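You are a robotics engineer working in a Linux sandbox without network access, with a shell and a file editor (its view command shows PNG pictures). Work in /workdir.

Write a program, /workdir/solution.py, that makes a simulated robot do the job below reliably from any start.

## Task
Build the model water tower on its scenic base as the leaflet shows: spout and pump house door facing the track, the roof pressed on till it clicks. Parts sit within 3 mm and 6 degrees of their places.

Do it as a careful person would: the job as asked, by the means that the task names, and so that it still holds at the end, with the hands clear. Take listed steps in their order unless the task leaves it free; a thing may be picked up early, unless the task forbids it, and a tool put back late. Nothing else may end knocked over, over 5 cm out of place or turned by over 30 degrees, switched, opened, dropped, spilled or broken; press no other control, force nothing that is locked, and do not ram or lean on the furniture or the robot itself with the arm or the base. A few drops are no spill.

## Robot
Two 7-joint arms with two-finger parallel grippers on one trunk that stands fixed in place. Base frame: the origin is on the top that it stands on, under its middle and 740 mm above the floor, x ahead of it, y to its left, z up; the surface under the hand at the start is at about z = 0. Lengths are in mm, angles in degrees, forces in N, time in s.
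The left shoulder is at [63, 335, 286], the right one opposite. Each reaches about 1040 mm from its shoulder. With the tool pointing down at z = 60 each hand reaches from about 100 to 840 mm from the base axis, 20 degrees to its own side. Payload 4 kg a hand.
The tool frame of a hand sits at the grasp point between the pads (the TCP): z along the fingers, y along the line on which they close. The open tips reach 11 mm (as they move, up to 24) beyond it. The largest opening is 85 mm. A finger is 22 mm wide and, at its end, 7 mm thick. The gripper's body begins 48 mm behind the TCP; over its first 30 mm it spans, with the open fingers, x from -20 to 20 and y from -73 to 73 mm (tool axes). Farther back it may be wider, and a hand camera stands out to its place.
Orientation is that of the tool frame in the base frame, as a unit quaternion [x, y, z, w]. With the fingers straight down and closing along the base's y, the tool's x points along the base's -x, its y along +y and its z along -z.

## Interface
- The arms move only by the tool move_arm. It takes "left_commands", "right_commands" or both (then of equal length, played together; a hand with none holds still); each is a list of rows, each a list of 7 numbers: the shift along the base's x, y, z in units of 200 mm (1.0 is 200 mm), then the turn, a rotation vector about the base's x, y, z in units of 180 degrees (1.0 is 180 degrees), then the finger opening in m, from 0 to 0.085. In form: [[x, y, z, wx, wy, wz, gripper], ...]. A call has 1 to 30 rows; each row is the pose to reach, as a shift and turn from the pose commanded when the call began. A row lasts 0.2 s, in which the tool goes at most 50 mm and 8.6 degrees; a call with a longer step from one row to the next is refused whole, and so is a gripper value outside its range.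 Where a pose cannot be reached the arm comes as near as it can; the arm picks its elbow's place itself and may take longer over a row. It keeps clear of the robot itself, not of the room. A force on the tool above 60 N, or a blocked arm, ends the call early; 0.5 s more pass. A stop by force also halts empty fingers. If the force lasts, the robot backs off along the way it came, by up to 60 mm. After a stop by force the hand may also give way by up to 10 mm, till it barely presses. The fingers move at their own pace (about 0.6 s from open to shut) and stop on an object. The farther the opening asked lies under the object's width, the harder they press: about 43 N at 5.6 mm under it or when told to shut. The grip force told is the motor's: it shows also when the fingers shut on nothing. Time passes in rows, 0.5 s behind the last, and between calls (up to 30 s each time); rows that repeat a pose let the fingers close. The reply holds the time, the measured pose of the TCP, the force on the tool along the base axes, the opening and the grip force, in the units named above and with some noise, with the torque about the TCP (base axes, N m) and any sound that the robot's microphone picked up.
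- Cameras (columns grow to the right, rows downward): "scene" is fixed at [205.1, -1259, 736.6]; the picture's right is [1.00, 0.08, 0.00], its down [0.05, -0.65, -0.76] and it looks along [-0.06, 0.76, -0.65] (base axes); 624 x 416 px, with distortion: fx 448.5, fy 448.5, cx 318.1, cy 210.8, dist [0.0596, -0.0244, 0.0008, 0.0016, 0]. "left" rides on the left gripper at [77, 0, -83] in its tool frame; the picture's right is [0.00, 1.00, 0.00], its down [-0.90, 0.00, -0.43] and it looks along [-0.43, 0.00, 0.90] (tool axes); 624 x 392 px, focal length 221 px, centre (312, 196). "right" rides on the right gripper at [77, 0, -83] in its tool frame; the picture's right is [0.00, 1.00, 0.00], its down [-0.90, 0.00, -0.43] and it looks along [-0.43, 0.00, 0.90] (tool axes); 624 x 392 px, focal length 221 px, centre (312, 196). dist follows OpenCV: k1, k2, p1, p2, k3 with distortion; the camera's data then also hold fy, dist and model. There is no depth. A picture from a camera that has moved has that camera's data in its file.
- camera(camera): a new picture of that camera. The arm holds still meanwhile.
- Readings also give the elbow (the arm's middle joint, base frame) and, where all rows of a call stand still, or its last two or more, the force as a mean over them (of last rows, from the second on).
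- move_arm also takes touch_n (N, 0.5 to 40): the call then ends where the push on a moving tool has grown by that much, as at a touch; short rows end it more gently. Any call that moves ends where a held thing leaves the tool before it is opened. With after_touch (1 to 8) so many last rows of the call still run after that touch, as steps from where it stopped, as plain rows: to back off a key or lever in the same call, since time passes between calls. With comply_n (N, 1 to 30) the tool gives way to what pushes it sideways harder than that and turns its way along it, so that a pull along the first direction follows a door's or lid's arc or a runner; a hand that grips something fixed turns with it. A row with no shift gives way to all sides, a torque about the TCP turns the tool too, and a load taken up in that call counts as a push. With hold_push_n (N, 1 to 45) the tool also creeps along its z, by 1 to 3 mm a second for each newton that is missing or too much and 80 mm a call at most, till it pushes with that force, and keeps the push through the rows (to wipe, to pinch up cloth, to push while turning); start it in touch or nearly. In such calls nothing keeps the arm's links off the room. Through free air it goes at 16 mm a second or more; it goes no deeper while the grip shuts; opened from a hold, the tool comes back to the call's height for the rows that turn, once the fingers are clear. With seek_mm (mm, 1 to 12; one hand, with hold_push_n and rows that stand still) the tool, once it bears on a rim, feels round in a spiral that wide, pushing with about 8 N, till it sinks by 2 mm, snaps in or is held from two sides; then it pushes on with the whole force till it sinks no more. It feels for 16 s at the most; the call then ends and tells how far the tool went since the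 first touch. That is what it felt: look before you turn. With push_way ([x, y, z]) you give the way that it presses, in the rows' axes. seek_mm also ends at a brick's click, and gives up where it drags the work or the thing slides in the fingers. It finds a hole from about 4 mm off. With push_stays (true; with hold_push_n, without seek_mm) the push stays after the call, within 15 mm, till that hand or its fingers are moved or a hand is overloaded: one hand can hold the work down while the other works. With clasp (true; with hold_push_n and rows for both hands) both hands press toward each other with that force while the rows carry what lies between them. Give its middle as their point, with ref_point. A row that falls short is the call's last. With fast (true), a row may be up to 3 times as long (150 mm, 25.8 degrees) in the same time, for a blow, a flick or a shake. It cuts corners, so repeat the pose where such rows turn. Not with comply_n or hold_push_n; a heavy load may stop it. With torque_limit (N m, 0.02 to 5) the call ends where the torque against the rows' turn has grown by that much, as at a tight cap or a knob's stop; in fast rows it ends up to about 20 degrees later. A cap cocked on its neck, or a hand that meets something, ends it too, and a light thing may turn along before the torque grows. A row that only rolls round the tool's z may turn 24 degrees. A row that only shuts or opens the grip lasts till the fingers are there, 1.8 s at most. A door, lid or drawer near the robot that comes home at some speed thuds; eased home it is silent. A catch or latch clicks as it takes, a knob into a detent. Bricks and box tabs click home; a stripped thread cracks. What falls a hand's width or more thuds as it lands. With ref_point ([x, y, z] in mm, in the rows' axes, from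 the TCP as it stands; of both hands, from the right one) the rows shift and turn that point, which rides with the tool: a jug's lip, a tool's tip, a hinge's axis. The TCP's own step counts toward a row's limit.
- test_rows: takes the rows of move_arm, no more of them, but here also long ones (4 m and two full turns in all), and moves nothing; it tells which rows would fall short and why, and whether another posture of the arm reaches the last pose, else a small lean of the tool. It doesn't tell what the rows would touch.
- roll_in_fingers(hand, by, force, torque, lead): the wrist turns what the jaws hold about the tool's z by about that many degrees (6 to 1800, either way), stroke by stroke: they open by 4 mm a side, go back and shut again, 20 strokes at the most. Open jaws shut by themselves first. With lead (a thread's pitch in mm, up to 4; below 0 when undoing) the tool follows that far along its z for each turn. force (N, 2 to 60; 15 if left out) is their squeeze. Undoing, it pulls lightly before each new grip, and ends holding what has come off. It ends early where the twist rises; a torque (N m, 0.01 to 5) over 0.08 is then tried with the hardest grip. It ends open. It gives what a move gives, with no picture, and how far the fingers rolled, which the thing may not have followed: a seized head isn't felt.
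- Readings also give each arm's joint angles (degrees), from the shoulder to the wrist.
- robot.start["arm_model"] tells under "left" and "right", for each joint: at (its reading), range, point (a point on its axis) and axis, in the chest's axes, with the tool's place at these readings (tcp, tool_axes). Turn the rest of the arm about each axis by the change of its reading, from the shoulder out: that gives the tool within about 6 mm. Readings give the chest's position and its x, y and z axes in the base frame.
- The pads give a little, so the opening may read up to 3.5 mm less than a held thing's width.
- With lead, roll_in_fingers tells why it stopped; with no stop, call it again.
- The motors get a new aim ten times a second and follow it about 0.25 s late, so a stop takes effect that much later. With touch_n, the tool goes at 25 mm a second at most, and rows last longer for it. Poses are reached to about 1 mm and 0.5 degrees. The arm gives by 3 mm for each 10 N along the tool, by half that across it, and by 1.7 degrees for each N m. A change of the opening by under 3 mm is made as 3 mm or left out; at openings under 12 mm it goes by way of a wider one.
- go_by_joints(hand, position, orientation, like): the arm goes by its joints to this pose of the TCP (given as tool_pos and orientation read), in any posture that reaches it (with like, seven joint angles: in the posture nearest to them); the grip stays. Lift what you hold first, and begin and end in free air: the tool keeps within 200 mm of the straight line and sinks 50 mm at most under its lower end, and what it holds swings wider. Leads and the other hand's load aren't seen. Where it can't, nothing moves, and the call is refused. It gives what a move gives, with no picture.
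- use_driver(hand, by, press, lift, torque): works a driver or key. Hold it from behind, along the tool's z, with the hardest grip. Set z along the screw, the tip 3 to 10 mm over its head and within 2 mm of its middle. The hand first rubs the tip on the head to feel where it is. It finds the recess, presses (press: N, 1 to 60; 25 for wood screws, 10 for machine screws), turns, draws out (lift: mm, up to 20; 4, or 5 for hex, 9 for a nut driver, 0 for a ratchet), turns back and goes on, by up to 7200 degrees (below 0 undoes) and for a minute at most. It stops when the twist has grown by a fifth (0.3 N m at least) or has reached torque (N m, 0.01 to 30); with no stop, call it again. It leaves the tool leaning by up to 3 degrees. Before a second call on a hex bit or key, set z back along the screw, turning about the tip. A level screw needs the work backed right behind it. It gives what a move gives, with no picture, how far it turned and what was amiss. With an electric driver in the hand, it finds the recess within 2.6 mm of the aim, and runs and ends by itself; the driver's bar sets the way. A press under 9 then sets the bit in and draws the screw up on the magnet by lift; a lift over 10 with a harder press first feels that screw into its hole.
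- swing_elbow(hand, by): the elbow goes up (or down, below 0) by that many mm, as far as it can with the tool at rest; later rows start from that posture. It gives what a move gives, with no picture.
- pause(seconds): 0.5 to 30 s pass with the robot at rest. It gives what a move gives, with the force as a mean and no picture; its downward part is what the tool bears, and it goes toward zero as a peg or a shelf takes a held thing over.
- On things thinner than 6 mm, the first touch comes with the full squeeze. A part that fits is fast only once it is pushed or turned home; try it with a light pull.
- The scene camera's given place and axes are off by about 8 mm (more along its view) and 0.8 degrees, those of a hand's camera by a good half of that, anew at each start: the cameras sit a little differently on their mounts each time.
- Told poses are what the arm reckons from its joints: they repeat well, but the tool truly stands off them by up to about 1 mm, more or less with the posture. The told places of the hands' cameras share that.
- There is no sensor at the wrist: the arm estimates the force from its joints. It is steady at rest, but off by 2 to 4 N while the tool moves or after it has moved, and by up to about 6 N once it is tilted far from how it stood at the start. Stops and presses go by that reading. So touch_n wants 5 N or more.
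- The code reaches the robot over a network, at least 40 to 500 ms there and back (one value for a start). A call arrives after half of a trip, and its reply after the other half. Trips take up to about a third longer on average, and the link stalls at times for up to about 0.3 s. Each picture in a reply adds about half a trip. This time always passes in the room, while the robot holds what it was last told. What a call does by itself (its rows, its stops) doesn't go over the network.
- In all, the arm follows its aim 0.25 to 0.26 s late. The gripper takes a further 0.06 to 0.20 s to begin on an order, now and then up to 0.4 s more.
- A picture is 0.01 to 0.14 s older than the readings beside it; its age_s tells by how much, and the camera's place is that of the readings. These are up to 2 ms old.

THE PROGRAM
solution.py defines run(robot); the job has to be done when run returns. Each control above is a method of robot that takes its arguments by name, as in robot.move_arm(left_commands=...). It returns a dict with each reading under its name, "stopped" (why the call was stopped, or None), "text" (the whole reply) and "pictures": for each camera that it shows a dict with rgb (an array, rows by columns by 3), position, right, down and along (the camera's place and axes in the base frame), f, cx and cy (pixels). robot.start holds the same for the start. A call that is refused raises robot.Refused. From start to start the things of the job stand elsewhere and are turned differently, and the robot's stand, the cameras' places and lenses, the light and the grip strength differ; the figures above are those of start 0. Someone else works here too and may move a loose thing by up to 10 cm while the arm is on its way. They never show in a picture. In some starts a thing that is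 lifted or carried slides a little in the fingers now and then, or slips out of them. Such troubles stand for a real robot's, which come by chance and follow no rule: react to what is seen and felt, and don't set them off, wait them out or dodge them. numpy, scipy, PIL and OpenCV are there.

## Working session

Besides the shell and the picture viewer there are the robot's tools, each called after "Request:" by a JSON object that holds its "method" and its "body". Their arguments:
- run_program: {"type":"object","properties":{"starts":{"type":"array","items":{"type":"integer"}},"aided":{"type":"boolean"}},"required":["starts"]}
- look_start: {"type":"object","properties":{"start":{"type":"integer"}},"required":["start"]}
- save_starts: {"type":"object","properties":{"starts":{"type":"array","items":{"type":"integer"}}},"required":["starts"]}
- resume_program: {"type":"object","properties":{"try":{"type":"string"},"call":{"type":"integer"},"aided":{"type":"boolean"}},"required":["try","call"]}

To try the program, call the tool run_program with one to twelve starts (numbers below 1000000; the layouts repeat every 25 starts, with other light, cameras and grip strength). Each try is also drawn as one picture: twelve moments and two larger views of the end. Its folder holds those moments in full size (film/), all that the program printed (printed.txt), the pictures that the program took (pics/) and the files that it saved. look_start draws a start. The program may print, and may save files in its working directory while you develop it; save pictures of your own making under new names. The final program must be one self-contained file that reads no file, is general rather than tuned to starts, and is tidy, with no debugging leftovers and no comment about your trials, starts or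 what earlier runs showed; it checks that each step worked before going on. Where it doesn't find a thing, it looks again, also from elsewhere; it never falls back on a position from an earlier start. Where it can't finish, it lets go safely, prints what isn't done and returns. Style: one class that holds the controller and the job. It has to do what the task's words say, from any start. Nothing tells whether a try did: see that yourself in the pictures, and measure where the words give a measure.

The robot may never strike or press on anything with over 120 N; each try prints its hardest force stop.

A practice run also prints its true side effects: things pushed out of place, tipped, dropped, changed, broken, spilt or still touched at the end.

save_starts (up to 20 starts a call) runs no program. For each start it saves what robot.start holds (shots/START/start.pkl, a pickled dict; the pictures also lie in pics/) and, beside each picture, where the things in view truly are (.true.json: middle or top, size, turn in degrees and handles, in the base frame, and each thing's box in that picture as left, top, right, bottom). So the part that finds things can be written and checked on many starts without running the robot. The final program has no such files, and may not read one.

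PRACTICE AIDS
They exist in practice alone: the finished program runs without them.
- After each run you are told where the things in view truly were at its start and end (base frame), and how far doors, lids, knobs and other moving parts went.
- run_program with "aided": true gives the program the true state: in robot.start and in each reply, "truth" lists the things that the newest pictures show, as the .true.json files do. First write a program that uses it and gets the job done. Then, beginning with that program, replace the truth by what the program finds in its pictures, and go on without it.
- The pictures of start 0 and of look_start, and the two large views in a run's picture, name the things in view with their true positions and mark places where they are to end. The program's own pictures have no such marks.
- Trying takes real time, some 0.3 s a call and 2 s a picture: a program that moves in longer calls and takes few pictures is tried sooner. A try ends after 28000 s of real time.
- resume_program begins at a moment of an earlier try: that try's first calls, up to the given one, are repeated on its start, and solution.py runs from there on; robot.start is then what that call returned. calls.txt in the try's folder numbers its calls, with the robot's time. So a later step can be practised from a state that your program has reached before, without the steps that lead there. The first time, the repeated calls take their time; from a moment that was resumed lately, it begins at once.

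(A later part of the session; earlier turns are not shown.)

```bash
cd /workdir && ls -la . dev tmp runs && cat dev/explib.py dev/kin0.py
```

```text
.:
total 40
drwxr-xr-x  8 agent agent 4096 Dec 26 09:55 .
drwxr-xr-x 22 root  root  4096 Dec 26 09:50 ..
drwxr-xr-x  2 agent agent 4096 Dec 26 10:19 dev
drwxr-xr-x  2 agent agent 4096 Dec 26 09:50 pics
drwxr-xr-x 10 agent agent 4096 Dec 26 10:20 runs
drwxr-xr-x 27 agent agent 4096 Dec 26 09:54 shots
-rw-r--r--  1 agent agent 7053 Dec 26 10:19 solution.py
drwxr-xr-x  3 agent agent 4096 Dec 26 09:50 start0
drwxr-xr-x  2 agent agent 4096 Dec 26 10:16 tmp

dev:
total 56
drwxr-xr-x 2 agent agent 4096 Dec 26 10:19 .
drwxr-xr-x 8 agent agent 4096 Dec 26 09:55 ..
-rw-r--r-- 1 agent agent 3494 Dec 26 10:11 ba.py
-rw-r--r-- 1 agent agent  580 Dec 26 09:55 e1.py
-rw-r--r-- 1 agent agent 1171 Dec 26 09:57 e2.py
-rw-r--r-- 1 agent agent 1807 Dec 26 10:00 e3.py
-rw-r--r-- 1 agent agent 1725 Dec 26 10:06 e4.py
-rw-r--r-- 1 agent agent 1864 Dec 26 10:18 e5.py
-rw-r--r-- 1 agent agent 1056 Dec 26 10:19 e6.py
-rw-r--r-- 1 agent agent 2055 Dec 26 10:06 explib.py
-rw-r--r-- 1 agent agent 3942 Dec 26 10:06 kin0.py
-rw-r--r-- 1 agent agent 2877 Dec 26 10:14 shapes.py
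-rw-r--r-- 1 agent agent 6522 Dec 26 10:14 v0.py

runs:
total 40
drwxr-xr-x 10 agent agent 4096 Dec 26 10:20 .
drwxr-xr-x  8 agent agent 4096 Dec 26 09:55 ..
drwxr-xr-x  3 agent agent 4096 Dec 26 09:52 002_start1
drwxr-xr-x  4 agent agent 4096 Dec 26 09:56 004_start9
drwxr-xr-x  4 agent agent 4096 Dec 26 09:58 005_start0
drwxr-xr-x  4 agent agent 4096 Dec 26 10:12 006_start0
drwxr-xr-x  4 agent agent 4096 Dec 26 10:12 007_start12
drwxr-xr-x  4 agent agent 4096 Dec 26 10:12 007_start13
drwxr-xr-x  4 agent agent 4096 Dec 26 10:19 008_start0
drwxr-xr-x  4 agent agent 4096 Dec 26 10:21 009_start0

tmp:
total 17880
drwxr-xr-x 2 agent agent    4096 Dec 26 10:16 .
drwxr-xr-x 8 agent agent    4096 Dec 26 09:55 ..
-rw-r--r-- 1 agent agent 1910293 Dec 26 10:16 a.png
-rw-r--r-- 1 agent agent 2491839 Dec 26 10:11 b.png
-rw-r--r-- 1 agent agent  732778 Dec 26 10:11 b1.png
-rw-r--r-- 1 agent agent  730375 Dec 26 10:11 b2.png
-rw-r--r-- 1 agent agent  637189 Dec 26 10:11 b3.png
-rw-r--r-- 1 agent agent  987682 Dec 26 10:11 b4.png
-rw-r--r-- 1 agent agent  301275 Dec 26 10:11 b5.png
-rw-r--r-- 1 agent agent     942 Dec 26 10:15 c.py
-rw-r--r-- 1 agent agent    1098 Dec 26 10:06 crops.py
-rw-r--r-- 1 agent agent     799 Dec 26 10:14 f1.py
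-rw-r--r-- 1 agent agent    1082 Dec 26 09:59 g.py
-rw-r--r-- 1 agent agent     669 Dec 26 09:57 k.py
-rw-r--r-- 1 agent agent     665 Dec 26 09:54 lf.py
-rw-r--r-- 1 agent agent    1540 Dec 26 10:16 m.py
-rw-r--r-- 1 agent agent    1452 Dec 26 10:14 rect.py
-rw-r--r-- 1 agent agent    1320 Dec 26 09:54 sheet.py
-rw-r--r-- 1 agent agent 3687464 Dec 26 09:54 sheet0.png
-rw-r--r-- 1 agent agent 3814145 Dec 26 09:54 sheet1.png
-rw-r--r-- 1 agent agent 2946906 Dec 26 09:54 sheet2.png
import numpy as np, pickle, time, cv2
from scipy.spatial.transform import Rotation as Rot
CAM=np.array([77.,0,-83])
def down(yaw=0,pitch=0,roll=0):
    # yaw about z; pitch>0 tilts fingers forward (away from the camera side)
    R0=np.diag([-1.,1,-1])
    return Rot.from_euler('z',yaw,degrees=True).as_matrix()@Rot.from_euler('y',-pitch,degrees=True).as_matrix()@Rot.from_euler('x',roll,degrees=True).as_matrix()@R0
class H:
    def __init__(s,robot):
        s.r=robot; s.last=robot.start; s.g={h:min(.085,robot.start[h+'_finger_gap']/1000) for h in('left','right')}; s.log=[]
    def pose(s,h): return np.array(s.last[h+'_tool_pos'],float),Rot.from_quat(s.last[h+'_orientation']).as_matrix()
    def go(s,h,p,R=None,g=None,step=40,ang=8,**kw):
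        p0,R0=s.pose(h)
        if R is None: R=R0
        if g is not None: s.g[h]=g
        d=np.array(p,float)-p0; w=Rot.from_matrix(R@R0.T).as_rotvec(degrees=True)
        n=int(max(1,np.ceil(np.linalg.norm(d)/step),np.ceil(np.linalg.norm(w)/ang)))
        if n>30:
            s.go(h,p0+d/2,Rot.from_rotvec(w/2,degrees=True).as_matrix()@R0,g,step,ang,**kw); return s.go(h,p,R,g,step,ang,**kw)
        rows=[[*(d*k/n/200),*(w*k/n/180),s.g[h]] for k in range(1,n+1)]
        t=time.time()
        s.last=s.r.move_arm(**{h+'_commands':rows},**kw)
        q,Q=s.pose(h)
        if np.abs(q-p).max()>2.5 or s.last['stopped']: print('go',h,np.round(p,1),'err',np.round(q-p,1),round(np.degrees(Rot.from_matrix(Q@R.T).magnitude()),2),'F',s.last[h+'_wrist_force'],'gap',s.last[h+'_finger_gap'],s.last[h+'_finger_force'],'J',s.last[h+'_joint angles'],s.last['stopped'],'t',s.last['time'],list(s.last.get('pictures',{})), round(time.time()-t,1))
        return s.last
    def snap(s,h,tag=''):
        r=s.r.camera(camera=h)
        s.log.append((tag,h,r)); return r
    def look(s,h,target,dist,yaw,pitch,tag=''):
        R=down(yaw,pitch); al=R@np.array([-.43,0,.903]); c=np.array(target,float)-dist*al
        s.go(h,c-R@CAM,R); return s.snap(h,tag)
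    def save(s,n='log.pkl'): pickle.dump(s.log,open(n,'wb'))
SIDE={'left':1,'right':-1}
PTS=np.array([[60,330,157.5],[60,335.4,285.8],[60,341.8,496.2],[60,335.4,706.6],[60,329,915],[60,328.85,1021],[60,328.65,1188.4],[60,328.65,1330.5]])
AX=np.array([[0,0,-1],[0,1,0],[0,0,1],[0,1,0],[0,0,1],[0,1,0],[0,0,1.]])
LO=np.array([-175,-126,-175,2,-175,-117,-175.]);HI=np.array([175,126,175,145,175,117,175.])
def rx(a): c,s=np.cos(np.radians(a)),np.sin(np.radians(a)); return np.array([[1,0,0],[0,c,-s],[0,s,c]])
def ry(a): c,s=np.cos(np.radians(a)),np.sin(np.radians(a)); return np.array([[c,0,s],[0,1,0],[-s,0,c]])
def rz(a): c,s=np.cos(np.radians(a)),np.sin(np.radians(a)); return np.array([[c,-s,0],[s,c,0],[0,0,1]])
MIR=np.diag([1.,-1,1])
def fk(h,q):
    R=np.eye(3); p=PTS[0].copy(); ps=[p]
    for j in range(7):
        R=R@(ry(q[j]) if j%2 else rz(q[j]*AX[j,2])); p=p+R@(PTS[j+1]-PTS[j]); ps.append(p)
    R=R@np.diag([-1.,-1,1]); ps=np.array(ps)
    if h=='right': return ps@MIR, MIR@R@MIR
    return ps,R
def ik(h,p,R):
    p=np.array(p,float)
    if h=='right': p=MIR@p; R=MIR@R@MIR
    W=p-309.5*R[:,2]-[60,330,285.8]
    r=np.hypot(W[0],W[1]); d=np.hypot(r,W[2]); a,b=420.8,314.4
    c=(d*d-a*a-b*b)/(2*a*b)
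    if abs(c)>1: return None
    q4=np.degrees(np.arccos(c)); az=np.degrees(np.arctan2(W[1],W[0]))
    q2=np.degrees(np.arctan2(r,W[2])-np.arctan2(b*np.sin(np.radians(q4)),a+b*c))
    M=(rz(az)@ry(q2+q4)).T@R@np.diag([-1.,-1,1])
    q5=np.degrees(np.arctan2(M[1,2],M[0,2])); q6=np.degrees(np.arccos(np.clip(M[2,2],-1,1))); q7=np.degrees(np.arctan2(M[2,1],-M[2,0]))
    return np.array([-az,q2,0,q4,q5,q6,q7])
def okq(q,m=3): return q is not None and (q>LO+m).all() and (q<HI-m).all()
def boxpts(lo,hi,step=9):
    g=[np.linspace(a,b,int(np.ceil((b-a)/step))+1) for a,b in zip(lo,hi)]
    P=np.stack(np.meshgrid(*g,indexing='ij'),-1).reshape(-1,3)
    return P[((P==lo)|(P==hi)).any(1)]
def tipz(g): return 11+np.sqrt(57.15**2-(g/2-4.9)**2)-43.04
def handpts(g):
    t=tipz(g); P=[]
    for b in ([(-11,g/2,t-37),(11,g/2+14,t)],[(-16,g/2-4,t-56),(16,g/2+33,t-37)],[(-20,0,-95),(20,73,t-56)]):
        Q=boxpts(*map(np.array,b)); P+=[Q,Q*[1,-1,1]]
    for b in ([(35,-18,-120),(99,18,-80)],[(-56,-18,-122),(-30,18,-80)],[(-38,-38,-300),(38,38,-97)],[(35,-46,-172),(82,46,-133)]):
        P.append(boxpts(*map(np.array,b),step=18))
    return np.vstack(P)
def clearance(P,things):
    best=P[:,2].min()
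    for t in things:
        L=(P-t['centre'])@rz(t['yaw'])
        if 'leaflet' in t['name']:
            d=np.maximum(np.maximum(np.abs(L[:,0])-210,np.abs(L[:,2])-133),np.maximum(L[:,1]-97,(-(L[:,1]+96.5)*.89+(L[:,2]+133)*.455)))
        else: d=np.linalg.norm(np.maximum(np.abs(L)-np.array(t['size'])/2,0),axis=1)
        best=min(best,d.min())
    for y in(330,-330): best=min(best,(np.hypot(P[:,0]-60,P[:,1]-y)-75).min())
    best=min(best,(np.hypot(P[:,0],P[:,1])-100).min())
    return best
def jgo(s,h,p,R,g=None):
    q0=ik(h,*s.pose(h)); q1=ik(h,p,R); p0,R0=s.pose(h)
    if g is not None: s.g[h]=g
    n=int(max(1,np.ceil(np.abs(q1-q0).max()/4)))
    path=[fk(h,q0+(q1-q0)*k/n) for k in range(n+1)]
    path=[(a[-1]+(p0-path[0][0][-1])*(1-k/n)+(p-path[-1][0][-1])*k/n,b) for k,(a,b) in enumerate(path)]
    path[-1]=(np.array(p,float),R)
    keep=[];last=path[0]
    def near(a,b): return np.linalg.norm(a[0]-b[0])<47 and Rot.from_matrix(a[1]@b[1].T).magnitude()<np.radians(8.1)
    for k in range(1,n+1):
        if k==n or not near(last,path[k+1]): keep.append(path[k]); last=path[k]
    while keep:
        p0,R0=s.pose(h); part,keep=keep[:19],keep[19:]
        rows=[[*((a-p0)/200),*(Rot.from_matrix(b@R0.T).as_rotvec(degrees=True)/180),s.g[h]] for a,b in part]
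        try: s.last=s.r.move_arm(**{h+'_commands':rows})
        except s.r.Refused as e:
            for a,b in part: s.go(h,a,b)
    q,Q=s.pose(h)
    if np.abs(q-p).max()>2.5: print('jgo',np.round(p),'err',np.round(q-p,1),'J',s.last[h+'_joint angles'],'plan',np.round(q1),s.last['stopped'],s.last['time'])
```

```bash
cd /workdir && cat dev/v0.py dev/shapes.py && cat tmp/sheet.py && python3 tmp/sheet.py
```

```text
import numpy as np, cv2, pickle
from scipy.spatial import ConvexHull
from scipy.spatial.transform import Rotation as Rot
np.set_printoptions(precision=2,suppress=True,linewidth=160)
def rz(a): c,s=np.cos(np.radians(a)),np.sin(np.radians(a)); return np.array([[c,-s,0],[s,c,0],[0,0,1]])
def box(m,x,y,z0,z1,cx=0,cy=0): return m,np.array([[cx+i*x/2,cy+j*y/2,z] for i in(-1,1) for j in(-1,1) for z in(z0,z1)])
def lathe(m,prof,cx=0,cy=0,n=24):
    a=np.arange(n)*2*np.pi/n; k=1+(np.pi/n)**2/3
    return m,np.array([[cx+k*r*np.cos(t),cy+k*r*np.sin(t),z] for r,z in prof for t in (a if r>0 else a[:1])])
def rod(m,p,q,r,n=12):
    p,q=np.array(p,float),np.array(q,float); d=(q-p)/np.linalg.norm(q-p); u=np.array([1.,0,0]); v=np.cross(d,u)
    a=(np.arange(n)+.5)*2*np.pi/n; k=r/np.cos(np.pi/n) if n==4 else r
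    return m,np.array([e+k*(u*np.cos(t)+v*np.sin(t)) for e in(p,q) for t in a])
def socket(m,x,y,w,c,z0,z1,cx,cy):
    out=[]
    for sx,sy in((1,0),(-1,0),(0,1),(0,-1)):
        P=[]
        for e in(-1,1):
            for o,z in((0,z0),(0,z1-c),(c,z1),(w,z1),(w,z0)):
                P.append([cx+(sx or e)*(x/2+o),cy+(sy or e)*(y/2+o),z])
        out.append((m,np.array(P)))
    return out
class Model:
    def __init__(s,solids,step=1.5):
        s.V=np.vstack([v for m,v in solids]); s.planes=[]; s.mat=[m for m,v in solids]; S=[]; o=0
        for m,v in solids:
            h=ConvexHull(v); eq=h.equations
            s.planes.append(eq[np.unique(eq.round(4),axis=0,return_index=True)[1]])
            for a,nb in enumerate(h.neighbors):
                for k,b in enumerate(nb):
                    c=eq[a,:3]@eq[b,:3]
                    if b<a or c>.9995: continue
                    i,j=np.delete(h.simplices[a],k); n=max(1,int(round(np.linalg.norm(v[i]-v[j])/step)))
                    for t in (np.arange(n)+.5)/n: S.append([i+o,j+o,t,c<.8,*eq[a,:3],*eq[b,:3]])
            o+=len(v)
        S=np.array(S); s.i,s.j=S[:,0].astype(int),S[:,1].astype(int); s.t=S[:,2:3]; s.sharp=S[:,3]>0; s.n1,s.n2=S[:,4:7],S[:,7:10]
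        s.P=s.pts(s.V); s.T=s.V[s.j]-s.V[s.i]; s.T/=np.linalg.norm(s.T,axis=1)[:,None]
    def pts(s,V): return V[s.i]*(1-s.t)+V[s.j]*s.t
    def cast(s,eye,D):
        best=np.full(len(D),np.inf); who=np.full(len(D),-1); N=np.zeros((len(D),3))
        for k,E in enumerate(s.planes):
            den=D@E[:,:3].T; den[np.abs(den)<1e-9]=1e-9; t=-(E[:,:3]@eye+E[:,3])/den
            tin=np.where(den<0,t,-np.inf); f=tin.argmax(1); t0=tin.max(1); t1=np.where(den>0,t,np.inf).min(1)
            hit=(t0<t1)&(t0<best)&(t0>0); best[hit]=t0[hit]; who[hit]=k; N[hit]=E[f[hit],:3]
        return best,who,N
    def visible(s,eye):
        D=s.P-eye; a=(D*s.n1).sum(1)<0; b=(D*s.n2).sum(1)<0
        k=np.flatnonzero((a!=b)|(a&b&s.sharp)); D=D[k]; L=np.linalg.norm(D,axis=1)
        side=np.cross(D,s.T[k]); side*=.15/np.linalg.norm(side,axis=1)[:,None]
        t1,w1,N1=s.cast(eye,D+side); t2,w2,N2=s.cast(eye,D-side)
        mat=np.array(s.mat+['']); near=np.minimum(t1,t2)
        with np.errstate(invalid='ignore'):
            ok=(np.abs(near-1)*L<1.5)&((mat[w1]!=mat[w2])|((N1*N2).sum(1)<.8))
        return k[ok]
class View:
    def __init__(s,rgb,c,R,mask=None):
        s.rgb,s.c,s.R=rgb,c,R; im=cv2.GaussianBlur(rgb.astype('f4'),(0,0),.6)
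        s.gx=cv2.Scharr(im,-1,1,0)/32; s.gy=cv2.Scharr(im,-1,0,1)/32; s.mask=mask
    def proj(s,X):
        Y=(X-s.c)@s.R; return Y[...,:2]/np.maximum(Y[...,2:],1)*221.1+[311.5,195.5]
def match(v,uv,n,sig):
    st=np.arange(-np.ceil(2.5*sig)-1,np.ceil(2.5*sig)+1.1,.5)
    Q=(uv[:,None]+st[None,:,None]*n[:,None]).astype('f4')
    gx=cv2.remap(v.gx,Q[...,0],Q[...,1],cv2.INTER_CUBIC); gy=cv2.remap(v.gy,Q[...,0],Q[...,1],cv2.INTER_CUBIC)
    g=np.linalg.norm(gx*n[:,None,:1]+gy*n[:,None,1:],axis=2); al=g**2/((gx**2+gy**2).sum(2)+1e-6)
    a,b,c=g[:,:-2],g[:,1:-1],g[:,2:]; pk=(b>a)&(b>=c); off=st[1:-1]+.25*(a-c)/np.minimum(a-2*b+c,-1e-6)*pk
    w=pk*b**2/(b**2+8**2)*al[:,1:-1]**4*np.exp(-off**2/2/sig**2)
    W=w.sum(1); return (w*off).sum(1)/(W+1e-9),W/(W+.15)
def load(run):
    L=pickle.load(open(f'runs/{run}/log.pkl','rb')); c,R,_=pickle.load(open(f'runs/{run}/cams.pkl','rb'))
    G=np.array([cv2.cvtColor(r['pictures'][h]['rgb'],cv2.COLOR_RGB2GRAY) for t,h,r in L])
    mask=cv2.erode((np.percentile(G,85,axis=0)>110).astype('u1'),np.ones((7,7)),borderValue=0)
    return L,[View(r['pictures'][h]['rgb'],c[i],R[i],mask) for i,(t,h,r) in enumerate(L)]
def fitshape(build,par,free,views,pose,sigs=(3,2,2,1.5,1.5,1,1,1,.7,.7,.7)):
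    par=dict(par); pose=np.array(pose,float); p0=dict(par)
    for sig in sigs:
        M=Model(build(**par)); dP=[(M.pts(np.vstack([v for m,v in build(**{**par,k:par[k]+.01})]))-M.P)/.01 for k in free]
        Rm=rz(pose[3]); H=np.diag([1e-3]*4+[1.]*len(free)); g=np.r_[np.zeros(4),[p0[k]-par[k] for k in free]]; ws=[];rs=[]
        for v in views:
            k=M.visible(Rm.T@(v.c-pose[:3])); X=M.P[k]@Rm.T+pose[:3]; uv=v.proj(X)
            ok=(uv>2).all(1)&(uv<[621,389]).all(1); ok[ok]=v.mask[uv[ok,1].astype(int),uv[ok,0].astype(int)]>0
            k,X,uv=k[ok],X[ok],uv[ok]
            if len(k)<5: continue
            t=v.proj(X+.1*M.T[k]@Rm.T)-uv; n=np.c_[-t[:,1],t[:,0]]/np.linalg.norm(t,axis=1)[:,None]
            r,w=match(v,uv,n,sig)
            dX=[np.tile(e,(len(k),1)) for e in np.eye(3)]+[np.cross([0,0,np.pi/180],X-pose[:3])]+[d[k]@Rm.T for d in dP]
            J=np.array([((v.proj(X+d*.01)-uv)*n).sum(1)/.01 for d in dX]).T
            H+=J.T@(J*w[:,None]); g+=J.T@(w*r); ws.append(w); rs.append(r)
        d=np.linalg.solve(H,g); pose+=d[:4]
        for k,e in zip(free,d[4:]): par[k]+=e
    w=np.concatenate(ws); r=np.concatenate(rs)
    print(build.__name__,'pose',pose,'w',w.mean().round(2),'rms',np.sqrt((w*r*r).sum()/w.sum()).round(2),{k:round(float(par[k]),2) for k in free})
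    return Model(build(**par)),pose
def overlay(M,pose,v,size=620):
    Rm=rz(pose[3]); k=M.visible(Rm.T@(v.c-pose[:3])); uv=v.proj(M.P[k]@Rm.T+pose[:3])
    c=(uv.min(0)+uv.max(0))/2; sc=size/((uv.max(0)-uv.min(0)).max()+12)
    A=np.array([[-sc,0,size/2+c[0]*sc],[0,-sc,size/2+c[1]*sc]])
    im=cv2.warpAffine(v.rgb[:,:,::-1],A,(size,size),flags=cv2.INTER_CUBIC); im=(255*(im/255.)**.7).astype('u1')
    for p in uv@A[:,:2].T+A[:,2]: cv2.circle(im,(int(p[0]*16),int(p[1]*16)),18,(255,0,255),-1,cv2.LINE_AA,4)
    return im
def sheet(ims,n=3,f='tmp/a.png'):
    ims=list(ims)
    while len(ims)%n: ims.append(ims[0]*0)
    cv2.imwrite(f,np.vstack([np.hstack(ims[k:k+n]) for k in range(0,len(ims),n)]))
exec(open('dev/v0.py').read())
def base(L=184,W=124,h=14,top=21,w=3,c=1,xb1=-45,xb2=1.5,xm=-22,y0=19,bx=13,by=53,mx=19,xl=-72,lx=15,ly=21,xh=58,yh=23,hx=39,hy=33,ty=-42,tw=34,rg=17.5,rt=19,sw=30,st=16.5):
    S=[box('side',L,W,0,h-.5),box('grass',L,W,h-.5,h),box('ballast',L,tw,h,h+1,0,ty)]
    S+=[box('rail',L,1,h+1,rt,0,ty+s*rg/2) for s in(-1,1)]
    for x,y,a,b in((xb1,y0,bx,by),(xb2,y0,bx,by),(xm,y0,mx,mx),(xl,y0,lx,ly),(xh,yh,hx,hy)): S+=socket('stone',a,b,w,c,h,top,x,y)
    return S
def bent(sx=12,sy=52,sz=8,cx=8,cy=52,c0=55,c1=62,px=7,py=7,pp=20.5,gy=18.5,gr=2.2,g1=66.5,g2=68,by=21.5,b0=10,b1=52,br=1.5,bx=4):
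    S=[box('w',sx,sy,0,sz),box('w',cx,cy,c0,c1)]+[box('w',px,py,sz,c0,0,k*pp) for k in(-1,0,1)]
    S+=[lathe('w',[(gr,c1),(gr,g1),(gr*.5,g2)],0,k*gy,12) for k in(-1,1)]
    for k in(-1,1):
        m,v=rod('w',[0,-k*by,b0],[0,k*by,b1],br,4); v[:,0]=k*bx+np.sign(v[:,0])*.5; S.append((m,v))
    return S
def housing(a=18,z=7,h=62): return [box('s',a,a,0,z),box('y',a,a,z,h)]
def ladder(fx=14,fy=20,fz=10,rx=3,ry=2.5,yy=6,h=118,r0=18,dr=7,ux=2,uz=1.4):
    return [box('s',fx,fy,0,fz)]+[box('w',rx,ry,fz,h,0,k*yy) for k in(-1,1)]+[box('w',ux,2*yy,r0+k*dr-uz/2,r0+k*dr+uz/2) for k in range(15)]
def spout(fx=20,fy=14,fz=9,px=3,py=4,pp=8,yo=0,t0=46,h=50,y0=-1,z0=9,y1=-18,z1=48,r=2.7):
    return [box('w',fx,fy,0,fz),box('w',2*pp+px,py,t0,h,0,yo)]+[box('w',px,py,fz,t0,k*pp,yo) for k in(-1,1)]+[rod('p',[0,y0,z0],[0,y1,z1],r)]
def platform(a=58,b=58,t=8,tx=32,ty=22,hx=23,hy=19,hr=2.7,br=10,bh=14,bc=1,sx=21,sy=15,w=3,c=1,st=15,ys=-40):
    S=[box('w',a,b,0,t),box('w',tx,ty,0,t,0,-b/2-ty/2),lathe('w',[(br,t),(br,bh-bc),(br-bc,bh)])]+socket('w',sx,sy,w,c,t,st,0,ys)
    return S+[lathe('h',[(hr,t-1),(hr,t+.03)],i*hx,j*hy,16) for i in(-1,1) for j in(-1,1)]
def house(a=38,b=32,z=7,e=33,ra=42,rb=36,rz_=46,cx=12,cy=7,cw=5,h=52,dx=-8,dw=9,d0=8,d1=29,wx=9,ww=9,w0=18,w1=27):
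    return [box('s',a,b,0,z),box('y',a,b,z,e),('r',np.array([[i*ra/2,y,zz] for i in(-1,1) for y,zz in((-rb/2,e),(0,rz_),(rb/2,e))])),box('c',cw,cw,e+1,h,cx,cy),box('d',dw,.6,d0,d1,dx,-b/2),box('g',ww,.6,w0,w1,wx,-b/2)]
def tank(r=27,ri=24,h=50,hr=27.5,h0=4,dh=6,ddh=.3,hw=1.2):
    return [lathe('r',[(r,0),(r,h)],n=48),lathe('i',[(ri,h-1),(ri,h+.03)],n=48)]
def roof(r=28.5,z0=6,z1=7.5,ap=20,kr=6.5,k1=28,h=32,pr=23.5):
    return [lathe('r',[(r,z0),(r,z1),(0,ap)],n=48),lathe('y',[(kr,12),(kr,k1),(0,h)]),lathe('r',[(pr,0),(pr,z0)],n=48)]
import inspect
def go(f,run,name,pose,fixed=(),show=(),sel=None,**kw):
    L,V=load(run); par={k:p.default for k,p in inspect.signature(f).parameters.items()}; par.update(kw)
    vs=[v for i,((t,h,r),v) in enumerate(zip(L,V)) if t[0]==name and (sel is None or i in sel)]
    _,pose=fitshape(f,par,[],vs,pose,(4,3,3,2,2))
    M,pose=fitshape(f,par,[k for k in par if k not in fixed],vs,pose)
    return [overlay(M,pose,V[i],470) for i in show]
import pickle, json, numpy as np, cv2, glob, os
ids=sorted(int(os.path.basename(p)) for p in glob.glob('shots/*'))
names=['scenic base','timber bent','pipe housing','tower ladder','pump house','tank platform','water tank','water spout','tank roof']
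ims=[]
for i in ids:
    d=pickle.load(open(f'shots/{i}/start.pkl','rb'))
    im=d['pictures']['scene']['rgb'][:,:,::-1].copy()
    cv2.putText(im,str(i),(5,25),0,0.9,(0,255,255),2)
    ims.append(im)
    T={}
    for c in ['scene','left','right']:
        for t in json.load(open(f'shots/{i}/pics/000_{c}.true.json'))['things']:
            T[(t['name'],tuple(t['centre']))]=t
    print(i,'L',d['left_tool_pos'],'R',d['right_tool_pos'],'cam',d['pictures']['scene']['position'], d['pictures']['scene']['f'], d['chest position'], im.shape, d['pictures']['left']['f'], d['pictures']['left']['rgb'].shape)
    print('   ','; '.join(f"{t['name'].split()[-1]} {int(t['centre'][0])},{int(t['centre'][1])},{int(t['centre'][2])} y{int(t['yaw'])}" for n in names for t in T.values() if t['name']==n))
    print('    other:',set(t['name'] for t in T.values() if t['name'] not in names))
for k in range(0,len(ims),9):
    g=ims[k:k+9]
    while len(g)<9: g.append(np.zeros_like(ims[0]))
    cv2.imwrite(f'tmp/sheet{k//9}.png',np.vstack([np.hstack(g[r*3:r*3+3]) for r in range(3)]))
0 L [542.6, -28.2, 287.4] R [64.6, -800.6, 271.1] cam [  205.1 -1259.    736.6] 448.5 [-0.1, -0.0, 285.9] (416, 624, 3) 221.1 (392, 624, 3)
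    base 232,-561,11 y8; bent 319,-352,34 y-87; bent 236,-294,34 y-84; housing 276,-438,31 y-177; ladder 94,-635,59 y-79; house 461,-754,26 y-167; platform 188,-379,8 y-64; tank 309,-691,25 y172; spout 81,-595,25 y-167; roof 216,-814,16 y55
    other: {'track curve', 'white spacer', 'helix leaflet'}
1 L [446.2, 514.6, 245.0] R [369.7, 68.9, 328.7] cam [ 288.9 1457.6  823.2] 553.0 [0.1, -0.1, 285.7] (416, 624, 3) 221.1 (392, 624, 3)
    base 370,399,11 y-45; bent 468,439,34 y-139; bent 542,468,34 y-154; housing 416,701,31 y177; ladder 186,432,59 y-147; house 267,114,26 y-101; platform 421,529,8 y-129; tank 215,234,25 y-34; spout 233,400,25 y-127; roof 205,538,16 y73
    other: {'track curve', 'white spacer', 'thumb nut'}
2 L [536.6, -85.5, 297.2] R [460.5, -593.1, 318.2] cam [ -424.  -1106.5  1121.3] 553.0 [0.0, 0.1, 285.6] (416, 624, 3) 221.1 (392, 624, 3)
    base 199,-520,11 y-9; bent 294,-369,34 y-123; bent 196,-421,34 y-88; housing 371,-414,31 y76; ladder 286,-623,59 y-91; house 37,-671,26 y148; platform 192,-298,8 y-90; tank 330,-723,25 y23; spout 334,-539,25 y-61; roof 215,-860,16 y124
    other: {'track curve', 'water tower leaflet', 'helix leaflet'}
3 L [451.6, -86.1, 240.5] R [209.8, -781.7, 298.5] cam [-95.2 110.  736. ] 506.3 [0.2, -0.1, 285.7] (416, 624, 3) 221.1 (392, 624, 3)
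    base 239,-410,11 y-79; bent 354,-256,34 y-106; bent 260,-163,34 y-92; housing 124,-210,31 y65; ladder 318,-616,59 y-103; house 270,-557,26 y102; platform 374,-371,8 y14; tank 230,-667,25 y-168; spout 283,-225,25 y-163; roof 348,-687,16 y127
    other: {'track curve', 'white spacer', 'thumb nut'}
4 L [395.4, 582.9, 287.6] R [374.4, 41.6, 346.8] cam [607.7 976.4 595.6] 553.0 [0.1, 0.0, 285.8] (416, 624, 3) 221.1 (392, 624, 3)
    base 304,373,11 y-134; bent 478,420,34 y-166; bent 474,353,34 y-136; housing 365,607,31 y-158; ladder 214,193,59 y-156; house 66,235,26 y-70; platform 365,522,8 y50; tank -42,366,25 y75; spout 359,234,25 y-90; roof 168,438,16 y115
    other: {'track curve', 'white spacer', 'water tower leaflet', 'thumb nut'}
6 L [430.4, 332.4, 251.4] R [448.3, -102.8, 323.6] cam [-258.8 -355.3  714.3] 512.9 [-0.1, -0.0, 285.6] (416, 624, 3) 221.1 (392, 624, 3)
    base 307,-3,11 y-80; bent 209,123,34 y-88; bent 352,251,34 y-114; housing 131,0,31 y-104; ladder 185,26,59 y-119; house 226,-148,26 y-78; platform 190,228,8 y-125; tank 21,115,25 y-59; spout 412,-194,25 y94; roof 63,-85,16 y171
    other: {'track curve', 'white spacer', 'water tower leaflet', 'thumb nut'}
7 L [445.8, 559.5, 265.2] R [370.3, 69.5, 315.9] cam [ 250.9 1561.5 1172.7] 553.0 [-0.0, -0.0, 285.7] (416, 624, 3) 221.1 (392, 624, 3)
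    base 316,447,11 y143; bent 413,548,34 y-150; bent 383,525,34 y-142; housing 231,601,31 y74; ladder 174,297,59 y-105; house 292,288,26 y162; platform 456,342,8 y-76; tank 213,66,25 y-63; spout 191,514,25 y103; roof 121,227,16 y98
    other: {'track curve', 'white spacer', 'water tower leaflet', 'thumb nut'}
8 L [376.8, -9.3, 347.2] R [206.1, -780.9, 285.2] cam [ -65.4 -858.7  897.4] 524.0 [0.1, 0.1, 285.7] (416, 624, 3) 221.1 (392, 624, 3)
    base 222,-407,11 y-83; bent 356,-356,34 y-70; bent 264,-176,34 y-72; housing 363,-252,31 y-86; ladder 275,-580,59 y-89; house 84,-605,26 y-23; platform 204,-254,8 y-81; tank 84,-489,25 y-61; spout 377,-410,25 y165; roof 279,-641,16 y-19
    other: {'track curve', 'white spacer'}
9 L [453.2, 75.8, 318.0] R [463.4, -284.0, 305.0] cam [-146.4  131.9  970.3] 353.9 [0.1, -0.0, 285.7] (416, 624, 3) 221.1 (392, 624, 3)
    base 154,-37,11 y-2; bent 327,102,34 y-51; bent 394,187,34 y-65; housing 292,6,31 y63; ladder 331,-136,59 y-65; house 400,-85,26 y84; platform 77,100,8 y-28; tank 60,-165,25 y-111; spout 178,-271,25 y-178; roof 386,25,16 y30
    other: {'track curve', 'water tower leaflet'}
10 L [440.8, 609.7, 243.2] R [374.3, 40.0, 325.4] cam [ 566.7 1378.1 1382.3] 553.0 [-0.1, -0.0, 285.9] (416, 624, 3) 221.1 (392, 624, 3)
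    base 294,564,11 y-154; bent 509,370,34 y-141; bent 468,521,34 y-120; housing 452,433,31 y-168; ladder 131,298,59 y-169; house 152,211,26 y-141; platform 330,351,8 y114; tank 226,284,25 y-69; spout 199,85,25 y112; roof 57,160,16 y99
    other: {'track curve', 'white spacer', 'water tower leaflet', 'thumb nut'}
11 L [541.7, -36.6, 297.2] R [63.9, -801.4, 260.5] cam [ -221.8 -1226.3   358.1] 553.0 [-0.1, 0.0, 285.8] (416, 624, 3) 221.1 (392, 624, 3)
    base 242,-500,11 y-90; bent 262,-355,34 y-87; bent 176,-369,34 y-84; housing 124,-441,31 y-5; ladder 307,-624,59 y-92; house 75,-537,26 y-94; platform 352,-483,8 y4; tank 111,-626,25 y28; spout 272,-719,25 y-129; roof 375,-607,16 y71
    other: {'track curve', 'helix leaflet'}
12 L [542.2, -35.9, 343.4] R [62.2, -676.4, 342.2] cam [   62.1 -1230.5   734.7] 437.4 [-0.0, 0.0, 286.0] (416, 624, 3) 221.1 (392, 624, 3)
    base 240,-510,11 y-90; bent 250,-369,34 y-113; bent 355,-417,34 y-61; housing 125,-383,31 y120; ladder 229,-632,59 y-67; house 87,-779,26 y99; platform 70,-556,8 y117; tank 355,-598,25 y96; spout 344,-534,25 y64; roof 92,-661,16 y-33
    other: {'track curve', 'helix leaflet'}
13 L [485.2, 501.1, 316.6] R [374.4, 38.6, 264.4] cam [294.4 982.1 807.7] 485.1 [0.1, 0.2, 285.9] (416, 624, 3) 221.1 (392, 624, 3)
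    base 215,404,11 y-41; bent 340,460,34 y-127; bent 427,411,34 y-145; housing 464,480,31 y33; ladder 220,243,59 y-134; house 95,504,26 y168; platform 308,628,8 y-180; tank 306,232,25 y-16; spout 457,332,25 y-35; roof 214,162,16 y20
    other: {'track curve', 'white spacer', 'water tower leaflet', 'thumb nut'}
14 L [375.9, 13.7, 272.4] R [477.9, -485.7, 280.2] cam [-430.8  508.   538.4] 553.0 [-0.1, 0.1, 285.8] (416, 624, 3) 221.1 (392, 624, 3)
    base 243,-57,11 y-83; bent 364,13,34 y-51; bent 355,78,34 y-97; housing 138,244,31 y-141; ladder 226,-213,59 y-68; house 124,-183,26 y-36; platform 106,-48,8 y13; tank 368,-136,25 y69; spout 243,-345,25 y60; roof 170,-305,16 y-59
    other: {'track curve', 'white spacer', 'water tower leaflet', 'thumb nut'}
15 L [429.0, 618.0, 244.8] R [373.2, 47.6, 337.5] cam [ 531.2 1137.2 1064.5] 553.0 [0.1, -0.1, 285.7] (416, 624, 3) 221.1 (392, 624, 3)
    base 221,448,11 y119; bent 433,532,34 y-148; bent 438,582,34 y-127; housing 470,466,31 y-16; ladder 148,301,59 y-112; house 91,521,26 y48; platform 420,363,8 y114; tank 194,261,25 y41; spout 313,571,25 y93; roof 185,133,16 y127
    other: {'track curve', 'white spacer', 'thumb nut'}
16 L [543.1, -21.9, 294.1] R [64.3, -802.1, 309.0] cam [ -408.4 -1160.8  1054.7] 553.0 [0.0, 0.0, 285.9] (416, 624, 3) 221.1 (392, 624, 3)
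    base 280,-527,11 y-98; bent 241,-377,34 y-78; bent 281,-277,34 y-80; housing 394,-352,31 y45; ladder 282,-700,59 y-84; house 131,-568,26 y136; platform 169,-315,8 y-87; tank 48,-623,25 y137; spout 155,-402,25 y-73; roof 307,-785,16 y51
    other: {'track curve', 'helix leaflet'}
17 L [539.2, -68.0, 292.4] R [68.6, -805.4, 282.9] cam [ 18.9 335.5 652.8] 501.8 [-0.1, 0.1, 285.7] (416, 624, 3) 221.1 (392, 624, 3)
    base 182,-552,11 y11; bent 325,-363,34 y-97; bent 301,-434,34 y-71; housing 325,-526,31 y-63; ladder 284,-656,59 y-106; house 119,-746,26 y128; platform 212,-325,8 y-122; tank 340,-635,25 y94; spout 401,-520,25 y-125; roof 349,-773,16 y-83
    other: {'track curve', 'white spacer', 'helix leaflet'}
18 L [371.6, -58.8, 323.7] R [408.8, -630.9, 275.4] cam [-546.3 -963.1  943.4] 553.0 [-0.1, 0.1, 285.9] (416, 624, 3) 221.1 (392, 624, 3)
    base 332,-416,11 y-98; bent 328,-246,34 y-81; bent 324,-192,34 y-60; housing 384,-253,31 y44; ladder 182,-603,59 y-114; house 203,-449,26 y-134; platform 106,-115,8 y-171; tank 376,-580,25 y37; spout 186,-544,25 y-143; roof 230,-240,16 y66
    other: {'track curve', 'white spacer', 'water tower leaflet'}
19 L [442.8, 541.4, 343.4] R [375.3, 8.8, 252.5] cam [ 88.8 941.9 801.5] 447.9 [-0.0, 0.1, 285.7] (416, 624, 3) 221.1 (392, 624, 3)
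    base 316,333,11 y124; bent 399,503,34 y-149; bent 488,407,34 y-106; housing 478,498,31 y-122; ladder 140,256,59 y-110; house 227,452,26 y179; platform 225,582,8 y-173; spout 286,519,25 y122; roof 120,112,16 y-166
    other: {'track curve', 'white spacer', 'water tower leaflet', 'thumb nut'}
20 L [208.2, 782.0, 307.0] R [376.7, 5.9, 284.0] cam [ 378.4 1056.4  774.4] 553.0 [-0.1, -0.2, 285.8] (416, 624, 3) 221.1 (392, 624, 3)
    base 319,402,11 y46; bent 425,527,34 y-154; bent 509,518,34 y-115; housing 254,579,31 y71; ladder 129,253,59 y-165; house 92,434,26 y90; platform 181,476,8 y-59; tank 360,588,25 y-170; spout 487,380,25 y11; roof 287,185,16 y169
    other: {'white spacer', 'water tower leaflet', 'thumb nut'}
21 L [443.0, 603.2, 302.4] R [375.2, 24.4, 340.7] cam [ 648.3 1357.4 1425.6] 553.0 [-0.0, -0.0, 285.7] (416, 624, 3) 221.1 (392, 624, 3)
    base 247,431,11 y-60; bent 477,429,34 y-154; bent 533,439,34 y-107; housing 288,654,31 y95; ladder 216,282,59 y-162; house 317,238,26 y-85; platform 395,524,8 y-166; tank 237,179,25 y-43; spout 195,243,25 y30; roof 422,373,16 y75
    other: {'track curve', 'white spacer', 'water tower leaflet', 'thumb nut'}
22 L [537.1, 83.4, 326.4] R [479.1, -333.6, 261.6] cam [-276.8  292.1  829.2] 515.0 [0.1, -0.1, 285.8] (416, 624, 3) 221.1 (392, 624, 3)
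    base 243,9,11 y-93; bent 367,99,34 y-85; bent 185,143,34 y-102; housing 240,243,31 y85; ladder 81,-103,59 y-115; house 377,-99,26 y-62; platform 280,-141,8 y-79; tank 100,103,25 y-157; spout 233,-291,25 y67; roof 329,-264,16 y80
    other: {'track curve', 'water tower leaflet'}
23 L [410.4, 473.3, 275.9] R [374.5, 32.6, 274.4] cam [-258.8  163.9  820. ] 492.5 [0.0, -0.0, 285.8] (416, 624, 3) 221.1 (392, 624, 3)
    base 278,385,11 y-133; bent 412,334,34 y-131; bent 509,444,34 y-173; housing 412,437,31 y115; ladder 213,233,59 y-145; house 382,239,26 y-90; platform 213,520,8 y-42; tank 95,488,25 y39; spout 68,199,25 y-155; roof 298,176,16 y67
    other: {'track curve', 'white spacer', 'water tower leaflet', 'thumb nut'}
24 L [542.4, -27.7, 337.2] R [61.7, -676.5, 328.9] cam [  -88.5 -1118.2   645.9] 469.9 [0.1, 0.2, 285.8] (416, 624, 3) 221.1 (392, 624, 3)
    base 229,-447,11 y-87; bent 382,-287,34 y-70; bent 348,-240,34 y-107; housing 403,-365,31 y-99; ladder 146,-615,59 y-110; house 60,-452,26 y-69; platform 197,-268,8 y53; tank 313,-607,25 y164; spout 337,-417,25 y-50; roof 171,-675,16 y-168
    other: {'track curve', 'helix leaflet'}
30 L [441.2, 528.4, 284.8] R [370.2, 66.4, 347.6] cam [ 308.3 1088.5  688.9] 553.0 [-0.1, 0.0, 285.7] (416, 624, 3) 221.1 (392, 624, 3)
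    base 198,519,11 y43; bent 427,405,34 y-123; bent 483,416,34 y-115; housing 285,345,31 y-80; ladder 223,315,59 y-148; house 103,241,26 y47; platform 362,486,8 y68; tank 314,261,25 y-147; spout 301,417,25 y-165; roof 364,324,16 y129
    other: {'track curve', 'white spacer', 'water tower leaflet', 'thumb nut'}
```

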